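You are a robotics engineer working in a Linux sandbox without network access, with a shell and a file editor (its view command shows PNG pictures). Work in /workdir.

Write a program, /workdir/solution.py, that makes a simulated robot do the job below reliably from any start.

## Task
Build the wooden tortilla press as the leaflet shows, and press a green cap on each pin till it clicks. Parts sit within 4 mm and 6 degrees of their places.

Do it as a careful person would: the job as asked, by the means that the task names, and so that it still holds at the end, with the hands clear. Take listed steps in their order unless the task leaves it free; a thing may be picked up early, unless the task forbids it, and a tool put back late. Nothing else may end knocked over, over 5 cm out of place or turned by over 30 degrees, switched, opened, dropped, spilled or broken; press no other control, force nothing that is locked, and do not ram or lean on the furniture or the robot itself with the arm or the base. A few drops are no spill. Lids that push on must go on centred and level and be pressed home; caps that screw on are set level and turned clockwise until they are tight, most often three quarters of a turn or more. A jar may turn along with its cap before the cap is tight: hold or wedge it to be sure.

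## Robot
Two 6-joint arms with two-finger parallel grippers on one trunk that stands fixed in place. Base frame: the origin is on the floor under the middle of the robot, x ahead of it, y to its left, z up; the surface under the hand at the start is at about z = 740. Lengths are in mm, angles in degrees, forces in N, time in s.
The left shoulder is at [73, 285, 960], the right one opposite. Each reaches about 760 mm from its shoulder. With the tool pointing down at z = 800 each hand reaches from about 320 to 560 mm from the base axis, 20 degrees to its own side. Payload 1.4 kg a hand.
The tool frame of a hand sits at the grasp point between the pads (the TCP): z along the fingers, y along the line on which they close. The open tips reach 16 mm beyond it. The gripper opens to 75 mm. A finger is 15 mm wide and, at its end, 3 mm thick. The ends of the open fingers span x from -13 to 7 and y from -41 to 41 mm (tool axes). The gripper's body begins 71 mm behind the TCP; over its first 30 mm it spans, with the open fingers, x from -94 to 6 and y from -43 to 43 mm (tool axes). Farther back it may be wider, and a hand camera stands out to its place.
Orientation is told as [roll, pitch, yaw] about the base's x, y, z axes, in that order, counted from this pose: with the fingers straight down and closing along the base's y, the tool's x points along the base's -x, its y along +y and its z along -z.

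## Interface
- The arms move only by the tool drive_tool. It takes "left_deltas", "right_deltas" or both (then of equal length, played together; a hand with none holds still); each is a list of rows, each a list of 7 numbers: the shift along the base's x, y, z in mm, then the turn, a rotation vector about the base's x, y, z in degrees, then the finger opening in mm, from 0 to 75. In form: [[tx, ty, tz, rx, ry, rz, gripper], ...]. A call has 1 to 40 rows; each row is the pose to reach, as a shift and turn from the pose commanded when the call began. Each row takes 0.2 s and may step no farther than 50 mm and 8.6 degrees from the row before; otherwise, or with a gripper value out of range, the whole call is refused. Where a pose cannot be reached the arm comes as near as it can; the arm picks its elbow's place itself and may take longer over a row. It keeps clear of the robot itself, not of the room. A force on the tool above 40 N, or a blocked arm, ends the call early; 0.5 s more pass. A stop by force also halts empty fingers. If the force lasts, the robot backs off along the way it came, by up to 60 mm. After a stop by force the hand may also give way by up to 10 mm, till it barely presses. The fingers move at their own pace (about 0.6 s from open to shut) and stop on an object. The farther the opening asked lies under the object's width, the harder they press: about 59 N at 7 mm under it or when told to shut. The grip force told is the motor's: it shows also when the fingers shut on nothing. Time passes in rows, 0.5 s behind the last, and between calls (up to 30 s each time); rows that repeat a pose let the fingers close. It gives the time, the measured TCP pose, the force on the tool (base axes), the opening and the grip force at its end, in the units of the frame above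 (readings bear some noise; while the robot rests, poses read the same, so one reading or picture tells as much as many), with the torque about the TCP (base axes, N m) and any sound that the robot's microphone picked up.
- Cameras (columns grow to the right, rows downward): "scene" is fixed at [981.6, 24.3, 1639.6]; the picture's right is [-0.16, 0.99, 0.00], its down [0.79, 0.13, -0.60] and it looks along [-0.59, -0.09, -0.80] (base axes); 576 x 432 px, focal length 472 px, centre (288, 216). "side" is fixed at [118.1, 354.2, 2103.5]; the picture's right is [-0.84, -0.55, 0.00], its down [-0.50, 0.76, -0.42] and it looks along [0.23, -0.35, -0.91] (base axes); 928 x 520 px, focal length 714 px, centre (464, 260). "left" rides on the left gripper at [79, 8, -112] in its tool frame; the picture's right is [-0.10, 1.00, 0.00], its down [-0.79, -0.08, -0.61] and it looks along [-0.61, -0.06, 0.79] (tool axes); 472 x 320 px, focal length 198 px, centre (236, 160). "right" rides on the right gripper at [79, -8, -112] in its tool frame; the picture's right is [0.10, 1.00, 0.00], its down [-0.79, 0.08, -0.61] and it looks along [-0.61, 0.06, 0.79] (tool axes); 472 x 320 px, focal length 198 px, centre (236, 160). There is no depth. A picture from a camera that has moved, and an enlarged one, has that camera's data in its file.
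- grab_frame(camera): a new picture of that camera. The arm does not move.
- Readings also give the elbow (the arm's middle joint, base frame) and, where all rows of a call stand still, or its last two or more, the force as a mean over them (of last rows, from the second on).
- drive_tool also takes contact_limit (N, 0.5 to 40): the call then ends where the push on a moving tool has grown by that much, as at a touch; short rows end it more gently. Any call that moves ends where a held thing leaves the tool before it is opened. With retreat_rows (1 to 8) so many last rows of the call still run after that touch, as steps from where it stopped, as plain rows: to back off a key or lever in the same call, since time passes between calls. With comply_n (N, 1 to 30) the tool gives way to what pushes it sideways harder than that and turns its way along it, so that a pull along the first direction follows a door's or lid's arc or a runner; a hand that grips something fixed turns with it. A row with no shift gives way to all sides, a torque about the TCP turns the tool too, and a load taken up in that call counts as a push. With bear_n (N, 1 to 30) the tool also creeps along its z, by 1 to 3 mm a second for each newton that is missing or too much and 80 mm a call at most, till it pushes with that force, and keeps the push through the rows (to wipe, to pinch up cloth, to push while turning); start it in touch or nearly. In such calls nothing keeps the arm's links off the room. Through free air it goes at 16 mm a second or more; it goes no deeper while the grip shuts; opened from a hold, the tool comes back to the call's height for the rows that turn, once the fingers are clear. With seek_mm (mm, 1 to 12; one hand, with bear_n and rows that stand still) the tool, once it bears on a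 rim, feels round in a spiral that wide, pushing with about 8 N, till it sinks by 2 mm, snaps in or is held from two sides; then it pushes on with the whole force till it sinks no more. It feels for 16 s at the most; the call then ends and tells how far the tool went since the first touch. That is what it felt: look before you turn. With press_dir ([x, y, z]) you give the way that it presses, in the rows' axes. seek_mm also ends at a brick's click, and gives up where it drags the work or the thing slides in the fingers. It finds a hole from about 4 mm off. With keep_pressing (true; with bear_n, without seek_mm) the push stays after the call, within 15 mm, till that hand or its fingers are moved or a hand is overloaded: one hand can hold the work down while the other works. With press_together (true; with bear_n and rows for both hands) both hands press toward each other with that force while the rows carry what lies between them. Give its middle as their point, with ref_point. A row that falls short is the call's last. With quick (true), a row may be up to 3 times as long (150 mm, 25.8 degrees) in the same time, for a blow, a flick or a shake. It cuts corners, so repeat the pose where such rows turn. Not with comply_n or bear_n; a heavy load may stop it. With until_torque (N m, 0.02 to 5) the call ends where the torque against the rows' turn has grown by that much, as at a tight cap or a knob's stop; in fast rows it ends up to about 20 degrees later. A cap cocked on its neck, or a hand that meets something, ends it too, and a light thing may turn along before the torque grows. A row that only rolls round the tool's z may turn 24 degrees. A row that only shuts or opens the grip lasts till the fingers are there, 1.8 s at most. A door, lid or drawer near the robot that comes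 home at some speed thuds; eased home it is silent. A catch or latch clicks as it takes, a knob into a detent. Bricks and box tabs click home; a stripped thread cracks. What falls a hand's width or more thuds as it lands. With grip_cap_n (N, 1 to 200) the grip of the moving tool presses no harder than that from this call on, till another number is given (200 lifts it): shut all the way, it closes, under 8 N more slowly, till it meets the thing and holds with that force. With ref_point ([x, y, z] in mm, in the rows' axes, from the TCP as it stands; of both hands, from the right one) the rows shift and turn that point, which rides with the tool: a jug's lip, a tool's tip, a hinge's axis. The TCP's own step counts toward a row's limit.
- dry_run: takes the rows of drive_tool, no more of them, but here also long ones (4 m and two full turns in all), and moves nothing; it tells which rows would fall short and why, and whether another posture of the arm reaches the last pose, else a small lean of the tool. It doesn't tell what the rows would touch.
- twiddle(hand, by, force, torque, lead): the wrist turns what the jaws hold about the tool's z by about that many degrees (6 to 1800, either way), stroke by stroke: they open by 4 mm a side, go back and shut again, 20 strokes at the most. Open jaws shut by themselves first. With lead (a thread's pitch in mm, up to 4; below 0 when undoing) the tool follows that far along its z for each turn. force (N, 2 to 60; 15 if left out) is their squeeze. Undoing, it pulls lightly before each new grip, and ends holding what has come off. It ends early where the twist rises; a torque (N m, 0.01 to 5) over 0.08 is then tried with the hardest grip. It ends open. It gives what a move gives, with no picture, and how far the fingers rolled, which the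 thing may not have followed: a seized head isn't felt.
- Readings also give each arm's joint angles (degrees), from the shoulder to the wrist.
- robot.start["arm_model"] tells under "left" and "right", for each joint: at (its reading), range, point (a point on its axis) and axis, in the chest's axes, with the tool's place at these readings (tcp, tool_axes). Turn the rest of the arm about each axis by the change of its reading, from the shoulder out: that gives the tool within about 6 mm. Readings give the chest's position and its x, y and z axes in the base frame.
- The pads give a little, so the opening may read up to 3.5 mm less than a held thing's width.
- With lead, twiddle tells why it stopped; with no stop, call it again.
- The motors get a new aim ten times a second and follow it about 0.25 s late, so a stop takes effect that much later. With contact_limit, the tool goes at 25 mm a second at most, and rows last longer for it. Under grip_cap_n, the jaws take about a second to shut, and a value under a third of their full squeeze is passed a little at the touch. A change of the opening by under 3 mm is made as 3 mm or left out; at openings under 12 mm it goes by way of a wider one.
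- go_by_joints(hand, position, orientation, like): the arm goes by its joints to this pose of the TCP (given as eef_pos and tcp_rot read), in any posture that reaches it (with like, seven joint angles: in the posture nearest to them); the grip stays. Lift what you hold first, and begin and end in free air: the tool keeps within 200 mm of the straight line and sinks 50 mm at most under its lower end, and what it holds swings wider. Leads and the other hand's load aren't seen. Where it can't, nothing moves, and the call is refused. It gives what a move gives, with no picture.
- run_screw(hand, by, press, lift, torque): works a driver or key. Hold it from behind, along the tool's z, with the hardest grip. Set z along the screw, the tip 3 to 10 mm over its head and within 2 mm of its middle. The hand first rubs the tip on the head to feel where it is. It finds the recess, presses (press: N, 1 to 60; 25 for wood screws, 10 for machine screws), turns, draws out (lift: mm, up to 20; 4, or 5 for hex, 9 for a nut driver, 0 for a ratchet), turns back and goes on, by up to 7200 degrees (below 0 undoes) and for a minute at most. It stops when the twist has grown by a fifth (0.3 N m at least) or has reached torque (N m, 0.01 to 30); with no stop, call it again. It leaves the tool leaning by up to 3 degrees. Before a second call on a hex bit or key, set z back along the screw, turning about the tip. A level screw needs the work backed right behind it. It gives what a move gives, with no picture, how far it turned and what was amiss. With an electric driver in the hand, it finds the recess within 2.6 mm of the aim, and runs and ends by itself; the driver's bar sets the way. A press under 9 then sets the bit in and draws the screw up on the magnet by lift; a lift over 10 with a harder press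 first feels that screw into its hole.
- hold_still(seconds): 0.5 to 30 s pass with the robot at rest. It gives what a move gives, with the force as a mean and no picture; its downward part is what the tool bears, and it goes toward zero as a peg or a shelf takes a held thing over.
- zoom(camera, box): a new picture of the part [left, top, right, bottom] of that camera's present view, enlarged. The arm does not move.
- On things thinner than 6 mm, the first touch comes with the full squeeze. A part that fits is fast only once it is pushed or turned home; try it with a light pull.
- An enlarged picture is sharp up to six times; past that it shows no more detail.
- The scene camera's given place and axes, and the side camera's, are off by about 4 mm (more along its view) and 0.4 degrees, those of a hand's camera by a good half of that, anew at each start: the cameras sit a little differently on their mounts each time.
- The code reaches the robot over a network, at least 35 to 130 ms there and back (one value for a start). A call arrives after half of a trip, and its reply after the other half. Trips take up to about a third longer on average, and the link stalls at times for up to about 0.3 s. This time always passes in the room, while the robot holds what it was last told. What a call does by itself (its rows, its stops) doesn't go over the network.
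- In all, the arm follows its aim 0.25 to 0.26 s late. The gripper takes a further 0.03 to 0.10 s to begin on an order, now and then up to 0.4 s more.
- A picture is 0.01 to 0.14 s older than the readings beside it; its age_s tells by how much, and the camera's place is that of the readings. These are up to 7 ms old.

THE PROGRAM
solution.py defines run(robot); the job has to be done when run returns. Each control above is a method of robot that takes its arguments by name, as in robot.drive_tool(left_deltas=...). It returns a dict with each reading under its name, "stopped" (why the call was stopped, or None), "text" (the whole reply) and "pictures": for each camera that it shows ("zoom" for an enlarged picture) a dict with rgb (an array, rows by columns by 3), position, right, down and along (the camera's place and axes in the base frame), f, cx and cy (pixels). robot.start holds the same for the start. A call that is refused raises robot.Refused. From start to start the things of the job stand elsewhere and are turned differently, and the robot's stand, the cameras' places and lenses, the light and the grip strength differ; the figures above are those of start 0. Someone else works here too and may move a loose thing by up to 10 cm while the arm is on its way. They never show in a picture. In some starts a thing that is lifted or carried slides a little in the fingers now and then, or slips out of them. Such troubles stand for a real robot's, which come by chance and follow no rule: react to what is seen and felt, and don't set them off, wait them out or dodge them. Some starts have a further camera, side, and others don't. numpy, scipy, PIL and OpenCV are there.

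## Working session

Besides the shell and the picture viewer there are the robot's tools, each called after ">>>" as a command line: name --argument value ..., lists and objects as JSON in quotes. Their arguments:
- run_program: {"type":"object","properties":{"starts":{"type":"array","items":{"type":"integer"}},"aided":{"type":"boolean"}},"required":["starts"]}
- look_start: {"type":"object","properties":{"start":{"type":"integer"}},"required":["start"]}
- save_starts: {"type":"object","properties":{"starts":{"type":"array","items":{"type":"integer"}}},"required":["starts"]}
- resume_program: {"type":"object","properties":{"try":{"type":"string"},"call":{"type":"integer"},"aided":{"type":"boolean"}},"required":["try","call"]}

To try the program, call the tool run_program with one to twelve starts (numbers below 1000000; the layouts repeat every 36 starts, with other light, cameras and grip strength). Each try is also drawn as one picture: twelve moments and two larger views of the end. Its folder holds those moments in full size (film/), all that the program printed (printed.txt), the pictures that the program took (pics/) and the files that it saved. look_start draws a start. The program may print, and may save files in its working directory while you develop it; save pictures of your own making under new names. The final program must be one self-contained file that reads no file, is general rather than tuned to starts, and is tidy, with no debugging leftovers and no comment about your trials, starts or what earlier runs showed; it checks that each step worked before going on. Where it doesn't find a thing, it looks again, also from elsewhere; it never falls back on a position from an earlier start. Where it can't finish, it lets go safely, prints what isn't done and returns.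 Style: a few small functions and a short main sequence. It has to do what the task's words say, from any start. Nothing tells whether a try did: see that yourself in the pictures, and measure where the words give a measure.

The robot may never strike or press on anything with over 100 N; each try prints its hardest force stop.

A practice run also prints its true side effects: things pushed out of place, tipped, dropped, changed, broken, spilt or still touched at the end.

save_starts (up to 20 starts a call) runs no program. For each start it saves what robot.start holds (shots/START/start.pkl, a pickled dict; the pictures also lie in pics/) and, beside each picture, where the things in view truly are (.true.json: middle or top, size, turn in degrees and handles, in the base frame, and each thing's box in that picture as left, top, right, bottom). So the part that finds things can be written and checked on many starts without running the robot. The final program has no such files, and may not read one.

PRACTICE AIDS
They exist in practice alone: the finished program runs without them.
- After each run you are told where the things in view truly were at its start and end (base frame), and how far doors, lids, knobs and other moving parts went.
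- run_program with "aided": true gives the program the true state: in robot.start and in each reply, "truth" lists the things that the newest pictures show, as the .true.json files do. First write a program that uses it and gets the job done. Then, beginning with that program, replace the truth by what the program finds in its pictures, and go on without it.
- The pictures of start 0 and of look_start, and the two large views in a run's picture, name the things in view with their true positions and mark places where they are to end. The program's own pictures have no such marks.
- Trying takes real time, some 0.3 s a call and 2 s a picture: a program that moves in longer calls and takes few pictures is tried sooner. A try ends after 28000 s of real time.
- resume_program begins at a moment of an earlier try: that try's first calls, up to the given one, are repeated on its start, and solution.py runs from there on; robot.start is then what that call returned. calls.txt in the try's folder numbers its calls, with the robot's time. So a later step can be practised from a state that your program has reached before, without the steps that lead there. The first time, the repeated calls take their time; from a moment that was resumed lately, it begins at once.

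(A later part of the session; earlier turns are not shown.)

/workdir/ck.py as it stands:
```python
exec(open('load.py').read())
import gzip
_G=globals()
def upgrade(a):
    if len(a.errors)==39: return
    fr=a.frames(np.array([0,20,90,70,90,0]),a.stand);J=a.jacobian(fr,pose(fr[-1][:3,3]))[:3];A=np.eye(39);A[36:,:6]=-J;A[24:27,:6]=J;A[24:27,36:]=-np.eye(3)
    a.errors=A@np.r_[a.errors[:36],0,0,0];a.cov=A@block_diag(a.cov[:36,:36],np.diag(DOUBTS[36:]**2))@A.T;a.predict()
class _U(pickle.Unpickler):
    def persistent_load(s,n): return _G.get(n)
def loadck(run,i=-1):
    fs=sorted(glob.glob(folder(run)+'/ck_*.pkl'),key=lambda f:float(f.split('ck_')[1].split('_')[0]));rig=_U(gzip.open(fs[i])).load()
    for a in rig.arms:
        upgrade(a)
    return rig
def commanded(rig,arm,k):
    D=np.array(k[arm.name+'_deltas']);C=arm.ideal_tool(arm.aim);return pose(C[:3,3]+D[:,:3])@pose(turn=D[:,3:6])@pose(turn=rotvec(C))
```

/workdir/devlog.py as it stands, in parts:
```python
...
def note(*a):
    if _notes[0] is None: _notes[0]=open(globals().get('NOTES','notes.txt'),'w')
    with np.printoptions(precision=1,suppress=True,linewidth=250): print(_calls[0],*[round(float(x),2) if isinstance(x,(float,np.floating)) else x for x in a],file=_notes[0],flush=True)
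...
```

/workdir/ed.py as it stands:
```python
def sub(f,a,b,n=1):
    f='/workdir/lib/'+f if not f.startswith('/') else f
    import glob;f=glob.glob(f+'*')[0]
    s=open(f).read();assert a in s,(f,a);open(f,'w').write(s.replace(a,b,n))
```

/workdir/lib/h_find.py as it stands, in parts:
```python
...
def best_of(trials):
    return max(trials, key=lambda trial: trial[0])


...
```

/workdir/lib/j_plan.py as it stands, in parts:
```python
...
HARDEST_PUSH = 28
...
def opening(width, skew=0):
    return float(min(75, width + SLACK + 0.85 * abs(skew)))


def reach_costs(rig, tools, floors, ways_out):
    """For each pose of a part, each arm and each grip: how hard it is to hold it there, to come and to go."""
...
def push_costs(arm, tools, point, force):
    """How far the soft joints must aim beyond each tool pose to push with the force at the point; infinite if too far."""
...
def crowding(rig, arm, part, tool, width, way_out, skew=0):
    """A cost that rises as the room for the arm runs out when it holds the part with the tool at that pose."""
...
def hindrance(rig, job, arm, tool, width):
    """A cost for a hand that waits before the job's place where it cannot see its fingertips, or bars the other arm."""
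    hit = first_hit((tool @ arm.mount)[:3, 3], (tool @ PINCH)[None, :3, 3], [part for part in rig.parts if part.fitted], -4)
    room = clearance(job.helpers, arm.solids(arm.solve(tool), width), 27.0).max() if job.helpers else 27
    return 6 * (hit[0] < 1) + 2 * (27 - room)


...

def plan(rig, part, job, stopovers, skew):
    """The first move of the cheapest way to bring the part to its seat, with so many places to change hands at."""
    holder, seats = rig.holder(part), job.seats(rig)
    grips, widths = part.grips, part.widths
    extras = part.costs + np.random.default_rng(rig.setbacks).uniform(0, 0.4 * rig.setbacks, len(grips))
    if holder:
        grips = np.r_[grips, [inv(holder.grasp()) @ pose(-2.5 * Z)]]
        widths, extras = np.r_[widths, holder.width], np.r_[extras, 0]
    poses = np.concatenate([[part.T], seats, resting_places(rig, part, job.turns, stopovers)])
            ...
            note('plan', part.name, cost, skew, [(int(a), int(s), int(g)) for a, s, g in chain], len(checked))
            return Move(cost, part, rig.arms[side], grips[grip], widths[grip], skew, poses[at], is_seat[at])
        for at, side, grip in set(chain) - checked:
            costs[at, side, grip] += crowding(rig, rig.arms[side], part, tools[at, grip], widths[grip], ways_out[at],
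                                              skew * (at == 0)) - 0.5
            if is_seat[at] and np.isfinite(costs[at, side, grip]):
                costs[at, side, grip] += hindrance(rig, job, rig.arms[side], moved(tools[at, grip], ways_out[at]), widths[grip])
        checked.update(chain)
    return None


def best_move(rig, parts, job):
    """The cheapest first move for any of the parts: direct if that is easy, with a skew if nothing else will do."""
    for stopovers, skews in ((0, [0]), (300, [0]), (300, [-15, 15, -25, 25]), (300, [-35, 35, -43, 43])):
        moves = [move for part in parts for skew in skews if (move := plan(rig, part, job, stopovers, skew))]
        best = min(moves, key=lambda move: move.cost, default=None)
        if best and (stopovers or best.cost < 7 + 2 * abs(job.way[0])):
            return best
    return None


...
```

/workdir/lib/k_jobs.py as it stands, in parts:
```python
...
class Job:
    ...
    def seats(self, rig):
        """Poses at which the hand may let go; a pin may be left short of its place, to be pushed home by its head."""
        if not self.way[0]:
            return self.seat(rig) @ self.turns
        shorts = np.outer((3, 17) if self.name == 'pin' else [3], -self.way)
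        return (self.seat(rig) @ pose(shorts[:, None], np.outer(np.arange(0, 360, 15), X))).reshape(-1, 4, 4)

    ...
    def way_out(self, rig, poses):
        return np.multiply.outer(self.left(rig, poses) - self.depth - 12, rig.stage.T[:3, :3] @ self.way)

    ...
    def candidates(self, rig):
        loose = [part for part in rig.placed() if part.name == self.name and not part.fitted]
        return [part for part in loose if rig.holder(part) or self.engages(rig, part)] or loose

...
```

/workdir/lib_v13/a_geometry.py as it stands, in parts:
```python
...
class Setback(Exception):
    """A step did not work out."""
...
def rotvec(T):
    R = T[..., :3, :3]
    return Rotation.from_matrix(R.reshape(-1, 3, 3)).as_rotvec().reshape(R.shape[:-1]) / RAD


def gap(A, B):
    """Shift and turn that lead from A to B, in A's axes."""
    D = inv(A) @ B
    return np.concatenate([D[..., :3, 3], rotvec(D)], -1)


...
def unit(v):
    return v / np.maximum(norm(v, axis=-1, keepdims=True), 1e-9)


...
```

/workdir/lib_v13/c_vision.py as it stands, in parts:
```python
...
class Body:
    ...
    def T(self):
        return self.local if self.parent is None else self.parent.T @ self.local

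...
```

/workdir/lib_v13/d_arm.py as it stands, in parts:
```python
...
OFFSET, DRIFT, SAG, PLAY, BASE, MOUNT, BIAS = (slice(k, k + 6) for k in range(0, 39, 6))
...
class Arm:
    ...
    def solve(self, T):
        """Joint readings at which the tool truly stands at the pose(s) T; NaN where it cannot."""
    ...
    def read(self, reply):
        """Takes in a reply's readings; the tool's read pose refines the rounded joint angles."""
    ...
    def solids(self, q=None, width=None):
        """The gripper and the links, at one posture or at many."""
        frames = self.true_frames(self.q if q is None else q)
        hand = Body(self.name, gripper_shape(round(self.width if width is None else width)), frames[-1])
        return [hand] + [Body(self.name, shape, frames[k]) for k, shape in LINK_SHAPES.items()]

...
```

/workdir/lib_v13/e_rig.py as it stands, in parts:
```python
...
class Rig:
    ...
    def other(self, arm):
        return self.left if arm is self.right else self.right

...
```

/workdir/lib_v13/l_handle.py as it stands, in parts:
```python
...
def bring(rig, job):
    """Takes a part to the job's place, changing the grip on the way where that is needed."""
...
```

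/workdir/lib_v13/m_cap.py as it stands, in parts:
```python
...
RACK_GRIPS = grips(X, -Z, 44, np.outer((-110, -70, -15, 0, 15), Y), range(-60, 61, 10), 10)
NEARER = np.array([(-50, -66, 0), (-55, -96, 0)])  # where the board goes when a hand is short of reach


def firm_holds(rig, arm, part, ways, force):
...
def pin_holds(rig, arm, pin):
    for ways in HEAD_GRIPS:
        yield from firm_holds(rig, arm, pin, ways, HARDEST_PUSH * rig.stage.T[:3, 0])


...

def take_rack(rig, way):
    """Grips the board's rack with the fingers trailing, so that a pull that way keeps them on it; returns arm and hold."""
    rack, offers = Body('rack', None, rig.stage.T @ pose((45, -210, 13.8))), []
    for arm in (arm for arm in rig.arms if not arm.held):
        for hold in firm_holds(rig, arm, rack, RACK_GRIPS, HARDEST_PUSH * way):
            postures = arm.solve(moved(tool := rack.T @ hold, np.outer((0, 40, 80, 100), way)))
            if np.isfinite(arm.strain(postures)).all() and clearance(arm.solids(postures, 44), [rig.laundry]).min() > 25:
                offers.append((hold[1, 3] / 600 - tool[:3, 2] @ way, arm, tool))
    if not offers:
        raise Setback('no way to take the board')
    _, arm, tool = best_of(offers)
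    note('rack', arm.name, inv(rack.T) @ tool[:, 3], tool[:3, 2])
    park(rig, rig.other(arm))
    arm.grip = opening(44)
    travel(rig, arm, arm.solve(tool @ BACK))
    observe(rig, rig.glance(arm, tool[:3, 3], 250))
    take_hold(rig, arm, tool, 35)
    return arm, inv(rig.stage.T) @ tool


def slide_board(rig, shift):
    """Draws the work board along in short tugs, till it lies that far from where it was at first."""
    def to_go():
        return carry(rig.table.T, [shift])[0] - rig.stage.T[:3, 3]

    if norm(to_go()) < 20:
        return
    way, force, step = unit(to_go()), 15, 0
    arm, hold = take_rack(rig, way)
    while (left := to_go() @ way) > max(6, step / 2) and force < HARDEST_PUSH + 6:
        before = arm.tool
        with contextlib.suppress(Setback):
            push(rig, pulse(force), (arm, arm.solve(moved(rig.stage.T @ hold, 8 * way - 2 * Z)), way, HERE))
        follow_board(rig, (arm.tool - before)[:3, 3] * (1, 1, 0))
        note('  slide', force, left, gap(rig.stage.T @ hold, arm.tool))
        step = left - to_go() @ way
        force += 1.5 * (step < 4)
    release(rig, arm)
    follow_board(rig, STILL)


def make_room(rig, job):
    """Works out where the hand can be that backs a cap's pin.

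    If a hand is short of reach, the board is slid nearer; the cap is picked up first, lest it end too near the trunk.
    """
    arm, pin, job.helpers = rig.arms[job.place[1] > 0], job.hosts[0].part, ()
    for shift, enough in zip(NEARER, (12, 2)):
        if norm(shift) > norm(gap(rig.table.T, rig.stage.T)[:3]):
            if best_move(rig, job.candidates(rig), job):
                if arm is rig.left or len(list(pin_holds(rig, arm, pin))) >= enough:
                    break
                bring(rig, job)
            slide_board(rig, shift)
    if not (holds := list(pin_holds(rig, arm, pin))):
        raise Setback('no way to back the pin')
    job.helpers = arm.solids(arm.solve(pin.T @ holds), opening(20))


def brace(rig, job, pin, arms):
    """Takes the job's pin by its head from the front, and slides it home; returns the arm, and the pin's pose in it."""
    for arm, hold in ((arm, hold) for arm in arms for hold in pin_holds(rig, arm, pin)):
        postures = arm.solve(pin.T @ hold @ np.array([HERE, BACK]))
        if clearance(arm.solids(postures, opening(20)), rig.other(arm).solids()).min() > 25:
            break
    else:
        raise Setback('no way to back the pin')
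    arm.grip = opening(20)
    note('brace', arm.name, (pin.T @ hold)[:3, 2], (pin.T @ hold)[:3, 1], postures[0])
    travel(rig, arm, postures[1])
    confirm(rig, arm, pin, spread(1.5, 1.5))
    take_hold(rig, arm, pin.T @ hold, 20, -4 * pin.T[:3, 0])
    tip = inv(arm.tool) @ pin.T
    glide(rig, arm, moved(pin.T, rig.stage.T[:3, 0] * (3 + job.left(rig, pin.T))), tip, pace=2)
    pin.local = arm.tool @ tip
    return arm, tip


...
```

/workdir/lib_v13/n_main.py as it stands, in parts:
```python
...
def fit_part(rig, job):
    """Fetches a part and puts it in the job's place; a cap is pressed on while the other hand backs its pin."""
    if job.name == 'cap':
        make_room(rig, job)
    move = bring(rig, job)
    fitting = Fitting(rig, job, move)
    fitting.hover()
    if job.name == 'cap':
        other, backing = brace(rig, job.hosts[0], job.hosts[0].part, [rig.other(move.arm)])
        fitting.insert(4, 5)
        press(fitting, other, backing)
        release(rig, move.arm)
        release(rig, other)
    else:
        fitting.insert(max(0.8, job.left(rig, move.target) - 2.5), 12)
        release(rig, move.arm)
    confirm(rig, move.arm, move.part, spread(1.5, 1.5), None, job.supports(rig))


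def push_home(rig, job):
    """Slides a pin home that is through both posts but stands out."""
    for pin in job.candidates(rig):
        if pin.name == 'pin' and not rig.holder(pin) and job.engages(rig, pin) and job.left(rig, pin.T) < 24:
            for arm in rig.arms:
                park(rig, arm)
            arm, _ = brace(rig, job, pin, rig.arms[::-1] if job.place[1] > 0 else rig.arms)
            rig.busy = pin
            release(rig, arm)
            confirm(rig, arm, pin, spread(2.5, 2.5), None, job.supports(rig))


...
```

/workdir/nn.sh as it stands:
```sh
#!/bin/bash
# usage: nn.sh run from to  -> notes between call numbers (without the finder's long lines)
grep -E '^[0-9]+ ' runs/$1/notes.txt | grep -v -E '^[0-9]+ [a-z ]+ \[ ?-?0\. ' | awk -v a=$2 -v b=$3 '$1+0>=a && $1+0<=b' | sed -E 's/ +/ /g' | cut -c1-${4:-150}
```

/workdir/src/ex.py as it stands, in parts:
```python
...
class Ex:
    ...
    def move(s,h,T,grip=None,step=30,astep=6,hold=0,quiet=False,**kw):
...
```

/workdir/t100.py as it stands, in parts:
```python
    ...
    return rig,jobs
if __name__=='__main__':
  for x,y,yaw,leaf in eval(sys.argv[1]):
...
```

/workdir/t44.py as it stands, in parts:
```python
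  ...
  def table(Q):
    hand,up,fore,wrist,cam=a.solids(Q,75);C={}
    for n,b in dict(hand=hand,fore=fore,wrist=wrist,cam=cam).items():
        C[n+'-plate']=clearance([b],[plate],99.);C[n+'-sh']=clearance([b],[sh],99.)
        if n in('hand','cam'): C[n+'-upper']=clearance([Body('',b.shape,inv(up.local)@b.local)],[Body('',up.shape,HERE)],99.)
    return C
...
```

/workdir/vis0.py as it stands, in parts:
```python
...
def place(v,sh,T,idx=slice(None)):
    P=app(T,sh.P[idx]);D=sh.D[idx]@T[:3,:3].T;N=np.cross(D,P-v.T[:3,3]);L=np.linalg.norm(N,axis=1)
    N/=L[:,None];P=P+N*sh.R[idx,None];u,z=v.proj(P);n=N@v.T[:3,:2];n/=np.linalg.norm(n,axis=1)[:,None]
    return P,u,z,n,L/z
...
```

```bash
cd /workdir && python3 - <<'E'
from ed import sub
s=open('lib/m_cap.py').read()
a=s.index('def make_room');b=s.index('def brace')
s=s[:a]+'''def share_work(rig, job, enough):
    """Chooses an arm with enough holds on a cap's pin to back it, such that the other one can bring the cap."""
    pin = job.hosts[0].part
    for job.backer in front_arms(rig, job):
        if len(holds := list(pin_holds(rig, job.backer, pin))) >= enough:
            job.helpers = job.backer.solids(job.backer.solve(pin.T @ holds), opening(20))
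            if best_move(rig, job.candidates(rig), job):
                return True
    job.backer, job.helpers = front_arms(rig, job)[0], ()
    return False


def front_arms(rig, job):
    """Both arms, beginning with the one that is likelier to get at the head of the job's pin."""
    return rig.arms[::-1] if job.place[1] > 0 else rig.arms


def make_room(rig, job):
    """Slides the board nearer if the hands are short of reach for a cap; one that lies near the trunk is picked up first."""
    for shift, enough in zip(NEARER, (4, 2)):
        if share_work(rig, job, enough):
            return
        if norm(shift) > norm(gap(rig.table.T, rig.stage.T)[:3]):
            if job.candidates(rig)[0].T[0, 3] < NEAR_TRUNK and best_move(rig, job.candidates(rig), job):
                bring(rig, job)
            slide_board(rig, shift)
    if not share_work(rig, job, 1):
        raise Setback('no way to press the cap on')


'''+s[b:]
open('lib/m_cap.py','w').write(s)
sub('m_', """  # where the board goes when a hand is short of reach
""", """  # where the board goes when a hand is short of reach
NEAR_TRUNK = 310
""")
sub('m_', '''def take_rack(rig, way):
    """Grips the board's rack with the fingers trailing, so that a pull that way keeps them on it; returns arm and hold."""
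''', '''def rack_holds(rig, way):
    """Merit, arm and tool pose for each grip on the board's rack; trailing fingers keep their hold best in a pull that way."""
''')
sub('m_', """    if not offers:
        raise Setback('no way to take the board')
    _, arm, tool = best_of(offers)
    note('rack', arm.name, inv(rack.T) @ tool[:, 3], tool[:3, 2])
""", '''    return offers


def take_rack(rig, arm, tool):
    """Grips the board's rack, and returns the tool's pose on the board."""
    note('rack', arm.name, inv(rig.stage.T) @ tool[:, 3], tool[:3, 2])
''')
sub('m_', "    return arm, inv(rig.stage.T) @ tool\n", "    return inv(rig.stage.T) @ tool\n")
sub('m_', """    if norm(to_go()) < 20:
        return
    way, force, step = unit(to_go()), 15, 0
    arm, hold = take_rack(rig, way)
""", """    way, force, step = unit(to_go()), 15, 0
    if norm(to_go()) < 20 or not (offers := rack_holds(rig, way)):
        return
    _, arm, tool = best_of(offers)
    hold = take_rack(rig, arm, tool)
""")
sub('n_', "rig.arms[::-1] if job.place[1] > 0 else rig.arms)", "front_arms(rig, job))")
sub('n_', "[rig.other(move.arm)])", "[job.backer])")
sub('j_', """    return 6 * (hit[0] < 1) + 2 * (27 - room)
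""", """    return 6 * (hit[0] < 1) + 2 * (27 - room) if room > 24 else np.inf
""")
E
./build.sh xe.py devlog.py; grep -n "def rack_holds" -A45 lib/m_cap.py
```

```text
2088 solution.py
61:def rack_holds(rig, way):
62-    """Merit, arm and tool pose for each grip on the board's rack; trailing fingers keep their hold best in a pull that way."""
63-    rack, offers = Body('rack', None, rig.stage.T @ pose((45, -210, 13.8))), []
64-    for arm in (arm for arm in rig.arms if not arm.held):
65-        for hold in firm_holds(rig, arm, rack, RACK_GRIPS, HARDEST_PUSH * way):
66-            postures = arm.solve(moved(tool := rack.T @ hold, np.outer((0, 40, 80, 100), way)))
67-            if np.isfinite(arm.strain(postures)).all() and clearance(arm.solids(postures, 44), [rig.laundry]).min() > 25:
68-                offers.append((hold[1, 3] / 600 - tool[:3, 2] @ way, arm, tool))
69-    return offers
70-
71-
72-def take_rack(rig, arm, tool):
73-    """Grips the board's rack, and returns the tool's pose on the board."""
74-    note('rack', arm.name, inv(rig.stage.T) @ tool[:, 3], tool[:3, 2])
75-    park(rig, rig.other(arm))
76-    arm.grip = opening(44)
77-    travel(rig, arm, arm.solve(tool @ BACK))
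78-    observe(rig, rig.glance(arm, tool[:3, 3], 250))
79-    take_hold(rig, arm, tool, 35)
80-    return inv(rig.stage.T) @ tool
81-
82-
83-def slide_board(rig, shift):
84-    """Draws the work board along in short tugs, till it lies that far from where it was at first."""
85-    def to_go():
86-        return carry(rig.table.T, [shift])[0] - rig.stage.T[:3, 3]
87-
88-    way, force, step = unit(to_go()), 15, 0
89-    if norm(to_go()) < 20 or not (offers := rack_holds(rig, way)):
90-        return
91-    _, arm, tool = best_of(offers)
92-    hold = take_rack(rig, arm, tool)
93-    while (left := to_go() @ way) > max(6, step / 2) and force < HARDEST_PUSH + 6:
94-        before = arm.tool
95-        with contextlib.suppress(Setback):
96-            push(rig, pulse(force), (arm, arm.solve(moved(rig.stage.T @ hold, 8 * way - 2 * Z)), way, HERE))
97-        follow_board(rig, (arm.tool - before)[:3, 3] * (1, 1, 0))
98-        note('  slide', force, left, gap(rig.stage.T @ hold, arm.tool))
99-        step = left - to_go() @ way
100-        force += 1.5 * (step < 4)
101-    release(rig, arm)
102-    follow_board(rig, STILL)
103-
104-
105-def share_work(rig, job, enough):
106-    """Chooses an arm with enough holds on a cap's pin to back it, such that the other one can bring the cap."""
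```

>>> run_program --starts '[206,208,213]' --aided true

```text
start 206: the program ran to its end; ended at 984 s after 687 calls; force stops 0; side effects: none; picture: runs/059_start206/film.png
truly, at the start (base frame, mm): short post middle [248.0, -302.0, 789.0], turned -27.0 degrees; short post middle [262.0, -383.0, 789.0], turned -8.0 degrees; tall post middle [623.0, -433.0, 756.0], turned 2.0 degrees; tall post middle [367.0, -407.0, 802.0], turned -134.0 degrees; press lid middle [492.0, 267.0, 775.0], turned -167.0 degrees; press lever middle [247.0, 68.0, 764.0], turned 82.0 degrees; hinge pin middle [385.0, -255.0, 762.0], turned -90.0 degrees; hinge pin middle [385.0, -325.0, 762.0], turned -90.0 degrees; pin cap middle [286.0, -255.0, 762.0], turned -90.0 degrees; pin cap middle [286.0, -325.0, 762.0], turned -90.0 degrees; tortilla press work board middle [377.0, -45.0, 753.0], turned -90.0 degrees; press bed middle [442.0, -45.0, 766.0], turned -90.0 degrees; folded teal t-shirt middle [363.0, -618.0, 771.0], turned -89.0 degrees; folded white t-shirt middle [361.0, -615.0, 750.0], turned -91.0 degrees; yellow t-shirt middle [610.0, -601.0, 768.0], its own corners (two of the hem, then the upper outer ends) [[547.0, -583.0, 742.0], [575.0, -670.0, 742.0], [606.0, -697.0, 741.0], [566.0, -519.0, 741.0]], the middle of its top edge [709.0, -622.0, 742.0], 20% lying open; leaflet middle [705.0, -142.0, 873.0], turned -79.0 degrees
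truly, at the end (base frame, mm): short post middle [421.0, 67.0, 793.0], turned -90.0 degrees; short post middle [465.0, 66.0, 794.0], turned 90.0 degrees; tall post middle [421.0, -158.0, 806.0], turned -90.0 degrees; tall post middle [464.0, -158.0, 806.0], turned -90.0 degrees; press lid middle [443.0, -21.0, 803.0], turned -90.0 degrees; press lever middle [444.0, -35.0, 838.0], turned -90.0 degrees; hinge pin middle [441.0, 66.0, 812.0], turned -90.0 degrees; hinge pin middle [441.0, -158.0, 838.0], turned -90.0 degrees; pin cap middle [483.0, -158.0, 838.0], turned -90.0 degrees; pin cap middle [483.0, 66.0, 812.0], turned -90.0 degrees; folded teal t-shirt middle [363.0, -618.0, 771.0], turned -89.0 degrees; folded white t-shirt middle [361.0, -615.0, 750.0], turned -91.0 degrees
lid: stopped in row 10 (right hand): the arm was blocked; the commanded pose is now the measured one

start 208: the program ran to its end; ended at 857 s after 563 calls; force stops 0; side effects: none; picture: runs/059_start208/film.png
truly, at the start (base frame, mm): short post middle [658.0, -27.0, 789.0], turned -133.0 degrees; short post middle [433.0, 103.0, 789.0], turned -131.0 degrees; tall post middle [743.0, 192.0, 790.0], turned -160.0 degrees; tall post middle [514.0, 134.0, 802.0], turned 56.0 degrees; press lid middle [243.0, 561.0, 775.0], turned 31.0 degrees; press lever middle [290.0, 257.0, 764.0], turned -45.0 degrees; hinge pin middle [559.0, 127.0, 762.0], turned -45.0 degrees; hinge pin middle [608.0, 78.0, 762.0], turned -45.0 degrees; pin cap middle [489.0, 58.0, 762.0], turned -45.0 degrees; pin cap middle [538.0, 8.0, 762.0], turned -45.0 degrees; tortilla press work board middle [404.0, 270.0, 753.0], turned -45.0 degrees; press bed middle [450.0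, 316.0, 766.0], turned -45.0 degrees
truly, at the end (base frame, mm): short post middle [357.0, 390.0, 793.0], turned -43.0 degrees; short post middle [387.0, 422.0, 794.0], turned -44.0 degrees; tall post middle [519.0, 236.0, 806.0], turned 137.0 degrees; tall post middle [549.0, 268.0, 806.0], turned 137.0 degrees; press lid middle [436.0, 346.0, 803.0], turned -44.0 degrees; press lever middle [444.0, 339.0, 838.0], turned -43.0 degrees; hinge pin middle [370.0, 405.0, 812.0], turned -43.0 degrees; hinge pin middle [533.0, 252.0, 838.0], turned -43.0 degrees; pin cap middle [562.0, 282.0, 838.0], turned -43.0 degrees; pin cap middle [549.0, 23.0, 762.0], turned -43.0 degrees; press bed middle [453.0, 329.0, 766.0], turned -43.0 degrees; tortilla press work board middle [408.0, 282.0, 753.0], turned -43.0 degrees
cap: no way to press the cap on
cap: no way to press the cap on
cap: no way to press the cap on
cap: no way to press the cap on
cap: no way to press the cap on
cap: no way to press the cap on
cap: no way to press the cap on
cap: no way to press the cap on
cap: no way to press the cap on
cap: no way to press the cap on
GAVE UP the cap could not be fitted

start 213: the program ran to its end; ended at 1693 s after 1312 calls; force stops 2, the hardest at 40 N; side effects: none; picture: runs/059_start213/film.png
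truly, at the start (base frame, mm): short post middle [572.0, -212.0, 777.0], turned -157.0 degrees; short post middle [367.0, 170.0, 789.0], turned -161.0 degrees; tall post middle [327.0, 144.0, 802.0], turned -95.0 degrees; tall post middle [719.0, -183.0, 747.0], turned -123.0 degrees; press lid middle [544.0, 515.0, 775.0], turned -114.0 degrees; press lever middle [420.0, 186.0, 764.0], turned -88.0 degrees; hinge pin middle [485.0, -5.0, 762.0], turned -90.0 degrees; hinge pin middle [485.0, -75.0, 762.0], turned -90.0 degrees; pin cap middle [386.0, -5.0, 762.0], turned -90.0 degrees; pin cap middle [386.0, -75.0, 762.0], turned -90.0 degrees; folded teal t-shirt middle [463.0, -368.0, 771.0], turned -89.0 degrees; folded white t-shirt middle [461.0, -365.0, 750.0], turned -91.0 degrees; tortilla press work board middle [477.0, 205.0, 753.0], turned -90.0 degrees; press bed middle [542.0, 205.0, 766.0], turned -90.0 degrees
truly, at the end (base frame, mm): short post middle [526.0, 301.0, 793.0], turned -86.0 degrees; short post middle [570.0, 305.0, 793.0], turned -86.0 degrees; tall post middle [586.0, 81.0, 806.0], turned -86.0 degrees; tall post middle [542.0, 78.0, 806.0], turned -86.0 degrees; press lid middle [554.0, 215.0, 803.0], turned -86.0 degrees; press lever middle [556.0, 202.0, 838.0], turned -86.0 degrees; hinge pin middle [547.0, 303.0, 812.0], turned -84.0 degrees; hinge pin middle [563.0, 79.0, 838.0], turned -86.0 degrees; pin cap middle [588.0, 307.0, 812.0], turned -84.0 degrees; pin cap middle [605.0, 82.0, 838.0], turned -86.0 degrees; folded teal t-shirt middle [463.0, -368.0, 771.0], turned -89.0 degrees; folded white t-shirt middle [461.0, -365.0, 750.0], turned -91.0 degrees; tortilla press work board middle [490.0, 187.0, 753.0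], turned -86.0 degrees; press bed middle [556.0, 191.0, 766.0], turned -86.0 degrees
short post: the fingers missed the short post
tall post: the tall post does not go in
tall post: the tall post does not go in
```

```bash
cd /workdir; for s in 206 208 213; do echo "== $s"; grep -E "JOB|SETBACK|CHECKPOINT|STOPPED|plan cap|brace|rack|GAVE" runs/059_start$s/notes.txt | sed 's/  */ /g' | cut -c1-130 | awk '/JOB cap/{f=1} f||/SETBACK|STOPPED|CHECK/'; done
```

```text
== 206
89 CHECKPOINT tall post 136.5
130 CHECKPOINT short post 191.9
156 CHECKPOINT short post 227.4
223 CHECKPOINT tall post 333.5
258 STOPPED stopped in row 10 (right hand): the arm was blocked; the commanded pose is now the measured one ['time: 388.9', "right
259 SETBACK stopped in row 10 (right hand): the arm was blocked; the commanded pose is now the measured one
343 CHECKPOINT lid 464.0
396 CHECKPOINT pin 548.6
498 CHECKPOINT lever 670.4
561 CHECKPOINT pin 760.2
561 JOB cap (40.2, -112, 86.3) 0
561 plan cap 6.72 0 [(0, 1, 115), (17, 1, 115)] 2
561 plan cap 6.83 0 [(0, 1, 199), (8, 1, 199)] 2
561 plan cap 6.72 0 [(0, 1, 115), (17, 1, 115)] 2
561 plan cap 6.83 0 [(0, 1, 199), (8, 1, 199)] 2
573 plan cap 6.34 0 [(0, 1, 224), (17, 1, 224)] 2
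574 brace left [ 0.9 -0.1 -0.3] [-0. 1. -0.2] [ 67.1 47.9 94.1 -16. 146.8 48.9]
624 CHECKPOINT cap 864.7
624 JOB cap (40.2, 112, 61.3) 0
624 plan cap 7.94 0 [(0, 1, 199), (7, 1, 199)] 14
624 plan cap 7.94 0 [(0, 1, 199), (7, 1, 199)] 14
636 plan cap 7.2 0 [(0, 1, 224), (7, 1, 224)] 3
637 brace left [ 0.9 -0.1 -0.5] [ 0. 1. -0.2] [ 44.4 22.5 145.7 -44.1 120.7 36.1]
685 CHECKPOINT cap 972.1
== 208
83 CHECKPOINT tall post 141.9
116 CHECKPOINT short post 180.0
157 CHECKPOINT tall post 230.9
194 CHECKPOINT short post 278.9
249 CHECKPOINT lid 332.8
293 CHECKPOINT pin 397.1
389 CHECKPOINT lever 467.6
437 CHECKPOINT pin 539.9
437 JOB cap (40.2, -112, 86.3) 0
437 plan cap 8.13 0 [(0, 0, 115), (9, 0, 115)] 22
437 plan cap 8.13 0 [(0, 0, 115), (9, 0, 115)] 22
450 plan cap 6.88 0 [(0, 0, 224), (9, 0, 224)] 2
451 brace right [ 0.8 0.6 -0.1] [-0.3 0.3 -0.9] [ 58.6 69.8 78.4 -55.2 114.7 -64.9]
496 CHECKPOINT cap 653.3
496 JOB cap (40.2, 112, 61.3) 0
496 SETBACK no way to press the cap on
496 JOB cap (40.2, 112, 61.3) 1
496 SETBACK no way to press the cap on
496 JOB cap (40.2, 112, 61.3) 2
496 rack left [ 45. -188.4 21.2 1. ] [ 0.4 -0.4 -0.9]
526 SETBACK no way to press the cap on
526 JOB cap (40.2, 112, 61.3) 3
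528 SETBACK no way to press the cap on
528 JOB cap (40.2, 112, 61.3) 4
530 SETBACK no way to press the cap on
530 JOB cap (40.2, 112, 61.3) 5
530 SETBACK no way to press the cap on
530 JOB cap (40.2, 112, 61.3) 6
530 SETBACK no way to press the cap on
530 JOB cap (40.2, 112, 61.3) 7
530 SETBACK no way to press the cap on
530 JOB cap (40.2, 112, 61.3) 8
530 SETBACK no way to press the cap on
530 JOB cap (40.2, 112, 61.3) 9
530 SETBACK no way to press the cap on
530 GAVE UP the cap could not be fitted
531 rack left [ 45. -188.4 21.2 1. ] [ 0.3 -0.4 -0.9]
== 213
115 CHECKPOINT tall post 166.5
172 CHECKPOINT short post 235.9
181 SETBACK the fingers missed the short post
264 CHECKPOINT short post 379.2
448 SETBACK the tall post does not go in
565 SETBACK the tall post does not go in
588 CHECKPOINT tall post 765.9
626 CHECKPOINT lid 814.7
673 CHECKPOINT pin 874.2
1018 CHECKPOINT lever 1243.8
1072 CHECKPOINT pin 1310.3
1072 JOB cap (40.2, -112, 86.3) 0
1072 plan cap 8.17 0 [(0, 1, 11), (6, 1, 11)] 8
1072 plan cap 7.85 0 [(0, 1, 11), (6, 1, 11)] 4
1072 plan cap 8.17 0 [(0, 1, 11), (6, 1, 11)] 8
1072 plan cap 7.85 0 [(0, 1, 11), (6, 1, 11)] 4
1082 plan cap 7.25 0 [(0, 1, 224), (6, 1, 224)] 2
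1083 brace left [ 0.9 -0. -0.3] [-0. 1. -0.1] [ 34.9 32.6 132.2 -53. 121.5 16.7]
1131 CHECKPOINT cap 1411.3
1131 JOB cap (40.2, 112, 61.3) 0
1131 rack right [ 45. -226.4 22.4 1. ] [ 0. 0.5 -0.9]
1191 plan cap 13.58 0 [(0, 0, 11), (22, 0, 11)] 32
1191 plan cap 13.58 0 [(0, 0, 11), (22, 0, 11)] 136
1191 plan cap 13.58 0 [(0, 0, 11), (22, 0, 11)] 32
1191 plan cap 13.58 0 [(0, 0, 11), (22, 0, 11)] 136
1203 plan cap 12.69 0 [(0, 0, 224), (22, 0, 224)] 5
1203 plan cap 12.69 0 [(0, 0, 224), (22, 0, 224)] 58
1204 brace right [ 0.7 0.4 -0.6] [0.1 0.8 0.6] [ 58.6 66.5 51.7 10.4 112.9 67.7]
1257 CHECKPOINT cap 1614.2
1259 rack right [ 45. -325.6 21.2 1. ] [ 0. 0.3 -0.9]
1296 STOPPED stopped in row 3 (right hand): the force on the tool passed its limit at 40 N (the readings are from after the stop);
1300 STOPPED stopped in row 6 (right hand): the force on the tool passed its limit at 40 N (the readings are from after the stop);
```

```bash
cd /workdir && cat > t101.py <<'E'
exec(open('ck.py').read())
def getrig(run,i):
    rig=loadck(run,i);rig.troubles=();rig.setbacks=0;return rig
if __name__=='__main__':
  for run,i in (('059_start206',8),('059_start208',8)):
    rig=getrig(run,i);job=rig.jobs[9];pin=job.hosts[0].part
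    L=[p for p in rig.parts if p.name=='leaflet'][0];print(run,rig.stage.T[:3,3],rotvec(rig.stage.T),'leaflet',(inv(rig.stage.T)@L.T)[:3,3],(inv(rig.stage.T)@L.T)[:3,:3].round(2).tolist())
    for a in rig.arms: print(a.name,a.errors[OFFSET],a.errors[BASE],a.errors[BIAS])
    for job.backer in front_arms(rig,job):
        holds=list(pin_holds(rig,job.backer,pin));job.helpers=();print('backer',job.backer.name,len(holds));m0=best_move(rig,job.candidates(rig),job);m=None
        if holds:
            job.helpers=job.backer.solids(job.backer.solve(pin.T@holds),opening(20));m=best_move(rig,job.candidates(rig),job)
        print('  cost',m0 and m0.cost,m and m.cost)
        arm=rig.other(job.backer);cap=job.candidates(rig)[0];seats=job.seats(rig);tools=seats[:,None]@cap.grips
        rc=reach_costs(rig,tools,np.full(len(seats),780.),job.way_out(rig,seats))[:,rig.arms.index(arm)]
        pc=push_costs(arm,tools,seats[0,:3,3],HARDEST_PUSH*rig.stage.T[:3,:3]@job.way)
        ok=np.argwhere(np.isfinite(rc+pc));print('  reach',np.isfinite(rc).sum(),'push',len(ok))
        ok=ok[np.random.default_rng(0).permutation(len(ok))[:150]]
        cr=np.array([crowding(rig,arm,cap,tools[a,g],20,job.way_out(rig,seats)[a]) for a,g in ok]);print('  free',np.isfinite(cr).sum(),'of',len(ok),np.sort(cr)[:5])
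E
python3 t101.py; ./nn.sh 059_start208 496 570 150 | grep -v sounded | head -60
```

```text
059_start206 [442.28 -42.28 752.  ] [0.   0.   0.02] leaflet [ 242.08 -100.19  123.61] [[0.49, -0.18, -0.85], [0.1, 0.98, -0.16], [0.87, -0.01, 0.5]]
left [-0.05  0.04  0.5   0.4   0.17 -0.53] [-2.09  2.14 -4.78  0.04 -1.24  0.07] [ 3.58 -0.88  0.52]
right [-0.05  0.42 -0.3   3.21 -0.63  0.49] [ 3.06  3.24 -1.93 -0.09 -1.06 -0.03] [ 9.82 -1.88 -1.86]
backer right 101
  cost None None
  reach 408 push 376
  free 69 of 150 [0.24 0.24 0.24 0.24 0.24]
backer left 121
plan cap 7.94 0 [(0, 1, 199), (7, 1, 199)] 14
plan cap 7.94 0 [(0, 1, 199), (7, 1, 199)] 14
  cost 7.9447360752459915 7.9447360752459915
  reach 272 push 272
  free 39 of 150 [0.23 0.23 0.23 0.23 0.29]
059_start208 [455.7  317.92 752.  ] [-0.   -0.   45.06] leaflet [280.01 -94.27 123.47] [[-0.5, 0.1, -0.86], [-0.05, -0.99, -0.09], [-0.86, 0.0, 0.5]]
left [0.28 0.08 0.3  2.85 1.03 1.22] [ 3.27 -1.32 -1.69 -0.33 -0.79  0.13] [13.82  2.26 -1.15]
right [-0.59 -0.28  0.56 -0.65 -3.15  1.29] [ 3.9   2.88 -0.02 -0.27 -0.69 -0.26] [ 1.38 -5.43  1.03]
backer right 4
  cost None None
  reach 640 push 496
  free 78 of 150 [0.22 0.23 0.23 0.23 0.23]
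backer left 51
  cost None None
  reach 0 push 0
  free 0 of 0 []
496 CHECKPOINT cap 653.3
496 JOB cap (40.2, 112, 61.3) 0
496 SETBACK no way to press the cap on
496 JOB cap (40.2, 112, 61.3) 1
496 SETBACK no way to press the cap on
496 JOB cap (40.2, 112, 61.3) 2
496 rack left [ 45. -188.4 21.2 1. ] [ 0.4 -0.4 -0.9]
506 width 35.9 [ 2.4 0.3 3.1 0.3 -0.5 -0.1]
509 board [ 0.2 0. -0. 0. -0. -0. ] [-0.6 -5.7 0. ] 0.84
509 slide 15 82.8 [-1.5 -4.2 3.6 0.6 -0.6 0.1]
512 board [ 0.1 0.1 0. 0. -0. -0. ] [-0.1 -0.1 -0. ] 0.83
512 slide 16.5 82.94 [-1.4 -4.2 3.8 0.6 -0.5 0.1]
515 board [-0.1 -0.2 0. 0. -0. -0.1] [ 0.1 -0.3 0. ] 0.82
515 slide 18.0 82.93 [-1.5 -4. 3.6 0.5 -0.5 0.1]
518 board [-26.9 -25.3 0. 0. -0. -3.8] [ -6.7 -39.6 0. ] 0.8
518 slide 19.5 82.53 [ 2.4 2.4 1.3 0.9 -1.2 -0.9]
521 board [-59.8 -51.7 0. 0. -0. -8.2] [-12.8 -53.1 0. ] 0.79
521 slide 19.5 46.37 [ 2.4 3.3 1. 1.1 -1.6 -1. ]
526 board [-59.8 -51.7 0. 0. -0. -8.2] [0. 0. 0.] 0.83
526 SETBACK no way to press the cap on
526 JOB cap (40.2, 112, 61.3) 3
528 SETBACK no way to press the cap on
528 JOB cap (40.2, 112, 61.3) 4
530 SETBACK no way to press the cap on
530 JOB cap (40.2, 112, 61.3) 5
530 SETBACK no way to press the cap on
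530 JOB cap (40.2, 112, 61.3) 6
530 SETBACK no way to press the cap on
530 JOB cap (40.2, 112, 61.3) 7
530 SETBACK no way to press the cap on
530 JOB cap (40.2, 112, 61.3) 8
530 SETBACK no way to press the cap on
530 JOB cap (40.2, 112, 61.3) 9
530 SETBACK no way to press the cap on
530 GAVE UP the cap could not be fitted
531 rack left [ 45. -188.4 21.2 1. ] [ 0.3 -0.4 -0.9]
537 width 35.9 [-2.8 -0.8 0.3 0.3 -0.2 -0.1]
540 board [-59.8 -51.6 -0. 0. -0. -8.2] [ 1.4 6. -0. ] 0.84
540 slide 15 79.05 [ 1.2 3.8 -0.5 -0.5 -0.3 -0.2]
543 board [-59.7 -51.6 -0. 0. -0. -8.2] [-0. 0.5 -0. ] 0.84
543 slide 16.5 78.98 [ 1.6 4. -0.6 -0.5 -0.3 -0.2]
546 board [-59.7 -51.6 -0. 0. -0. -8.2] [0.3 0.2 0. ] 0.83
546 slide 18.0 78.94 [ 1.4 4.3 -0.8 -0.6 -0.5 -0.2]
549 board [-59.4 -51.4 -0. 0. -0. -8.2] [-0.4 0.4 -0. ] 0.83
549 slide 19.5 78.88 [ 1.8 4. -0.8 -0.5 -0.4 -0.2]
552 board [-25.8 -26.2 -0. 0. -0. -3.6] [12.8 45.6 -0. ] 0.83
552 slide 21.0 78.59 [-2.2 -3.1 2. -2.3 1.3 1.1]
555 board [10.8 7.3 -0. 0. -0. 1.5] [11.9 63.4 0. ] 0.83
555 slide 21.0 36.66 [-2.7 -3.8 2.2 -3.4 2.2 1.5]
560 board [10.9 7.2 -0. 0. -0. 1.5] [0. 0. 0.] 0.83
563 END
```

```bash
cd /workdir && cat > t102.py <<'E'
exec(open('t101.py').read().split("if __name__")[0])
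import collections
src=open('lib/j_plan.py').read().split('def plan')[1].split('def best_move')[0]
exec('def plan'+src.replace("    return None","    globals().update(C=costs,CH=checked,IS=is_seat,TOOLS=tools);return None"))
for run,i in (('059_start206',8),('059_start208',8)):
    rig=getrig(run,i);job=rig.jobs[9];job.backer=rig.right;job.helpers=();cap=job.candidates(rig)[0];print(cap.T.round(2))
    for st in (0,300):
        t0=time.time();m=plan(rig,cap,job,st,0)
        if m: continue
        cnt=collections.Counter(('start' if a==0 else 'seat' if IS[a] else 'stop',int(s),bool(np.isfinite(C[a,s,g]))) for a,s,g in CH)
        print(run,st,len(CH),dict(cnt),round(time.time()-t0));print('  start grips',[np.flatnonzero(np.isfinite(C[0,s])).tolist() for s in(0,1)])
        print('  seat grips',np.flatnonzero(np.isfinite(C[IS,0]).any(0)).tolist()[:40]);print('  stop grips left',np.flatnonzero(np.isfinite(C[25:,0]).any(0)).tolist())
E
python3 t102.py
```

```text
[[   1.     -0.03   -0.01  286.13]
 [   0.01    0.71   -0.7  -322.43]
 [   0.03    0.7     0.71  761.9 ]
 [   0.      0.      0.      1.  ]]
059_start206 0 20 {('seat', 0, False): 4, ('start', 0, False): 10, ('seat', 0, True): 6} 0
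  start grips [[142, 149, 154, 155, 158, 159, 161, 162, 165, 166, 182, 183, 184, 185, 186, 189, 190, 191, 192], [2, 3, 4, 5, 6, 9, 10, 11, 12, 13, 34, 42, 43, 49, 50, 145, 155, 156, 162, 163, 169, 170, 171, 172, 173, 176, 177, 178, 179, 180, 196, 197, 198, 199, 200, 204, 205, 206, 207, 208]]
  seat grips [3, 4, 5, 6, 10, 11, 12, 13, 31, 32, 33, 34, 38, 39, 40, 41, 59, 60, 61, 62, 66, 67, 68, 69, 87, 88, 89, 90, 94, 95, 96, 97, 115, 116, 117, 118, 122, 123, 124, 125]
  stop grips left []
059_start206 300 513 {('stop', 0, False): 264, ('stop', 1, False): 165, ('stop', 1, True): 19, ('seat', 0, False): 4, ('stop', 0, True): 17, ('seat', 0, True): 18, ('start', 1, False): 9, ('start', 1, True): 5, ('start', 0, False): 12} 3
  start grips [[154, 155, 158, 159, 161, 162, 165, 166, 182, 183, 184, 185, 186, 189, 190, 191, 192], [4, 5, 6, 11, 12, 13, 34, 42, 43, 49, 50, 145, 155, 156, 162, 163, 169, 172, 173, 179, 180, 196, 197, 198, 199, 200, 204, 205, 206, 207, 208]]
  seat grips [3, 4, 5, 6, 10, 11, 12, 13, 31, 32, 33, 34, 38, 39, 40, 41, 59, 60, 61, 62, 66, 67, 68, 69, 87, 88, 89, 90, 94, 95, 96, 97, 115, 116, 117, 118, 122, 123, 124, 125]
  stop grips left [2, 3, 7, 8, 9, 10, 30, 35, 36, 37, 58, 59, 63, 64, 65, 66, 86, 91, 92, 93, 114, 119, 120, 121, 122, 142, 147, 148, 149, 170, 175, 176, 177, 198, 203, 204, 205]
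[[  0.71   0.51   0.49 543.86]
 [  0.7   -0.49  -0.51   9.79]
 [ -0.02   0.71  -0.7  761.4 ]
 [  0.     0.     0.     1.  ]]
059_start208 0 16 {('start', 0, False): 8, ('seat', 0, True): 4, ('seat', 0, False): 4} 0
  start grips [[113, 114, 120, 121, 126, 127, 128, 129, 130, 133, 134, 135, 136, 137], [89, 90, 96, 97, 117, 118, 124, 125, 145, 146, 152, 153, 174, 181, 202, 209, 210, 217]]
  seat grips [3, 4, 5, 6, 10, 11, 12, 13, 31, 32, 33, 34, 38, 39, 40, 41, 59, 60, 61, 62, 66, 67, 68, 69, 87, 88, 89, 90, 94, 95, 96, 97, 115, 116, 117, 118, 122, 123, 124, 125]
  stop grips left []
059_start208 300 26 {('stop', 0, False): 6, ('seat', 0, True): 5, ('seat', 0, False): 4, ('start', 0, False): 11} 0
  start grips [[113, 126, 127, 128, 129, 130, 133, 134, 135, 136, 137], [89, 90, 96, 97, 117, 118, 124, 125, 145, 146, 152, 153, 174, 181, 202, 209, 210, 217]]
  seat grips [3, 4, 5, 6, 10, 11, 12, 13, 31, 32, 33, 34, 38, 39, 40, 41, 59, 60, 61, 62, 66, 67, 68, 69, 87, 88, 89, 90, 94, 95, 96, 97, 115, 116, 117, 118, 122, 123, 124, 125]
  stop grips left [2, 3, 7, 8, 9, 10, 30, 31, 35, 36, 37, 38, 58, 59, 63, 64, 65, 66, 86, 87, 91, 92, 93, 94, 114, 115, 119, 120, 121, 122, 142, 143, 147, 148, 149, 150, 170, 171, 175, 176, 177, 178, 198, 199, 203, 204, 205, 206]
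```

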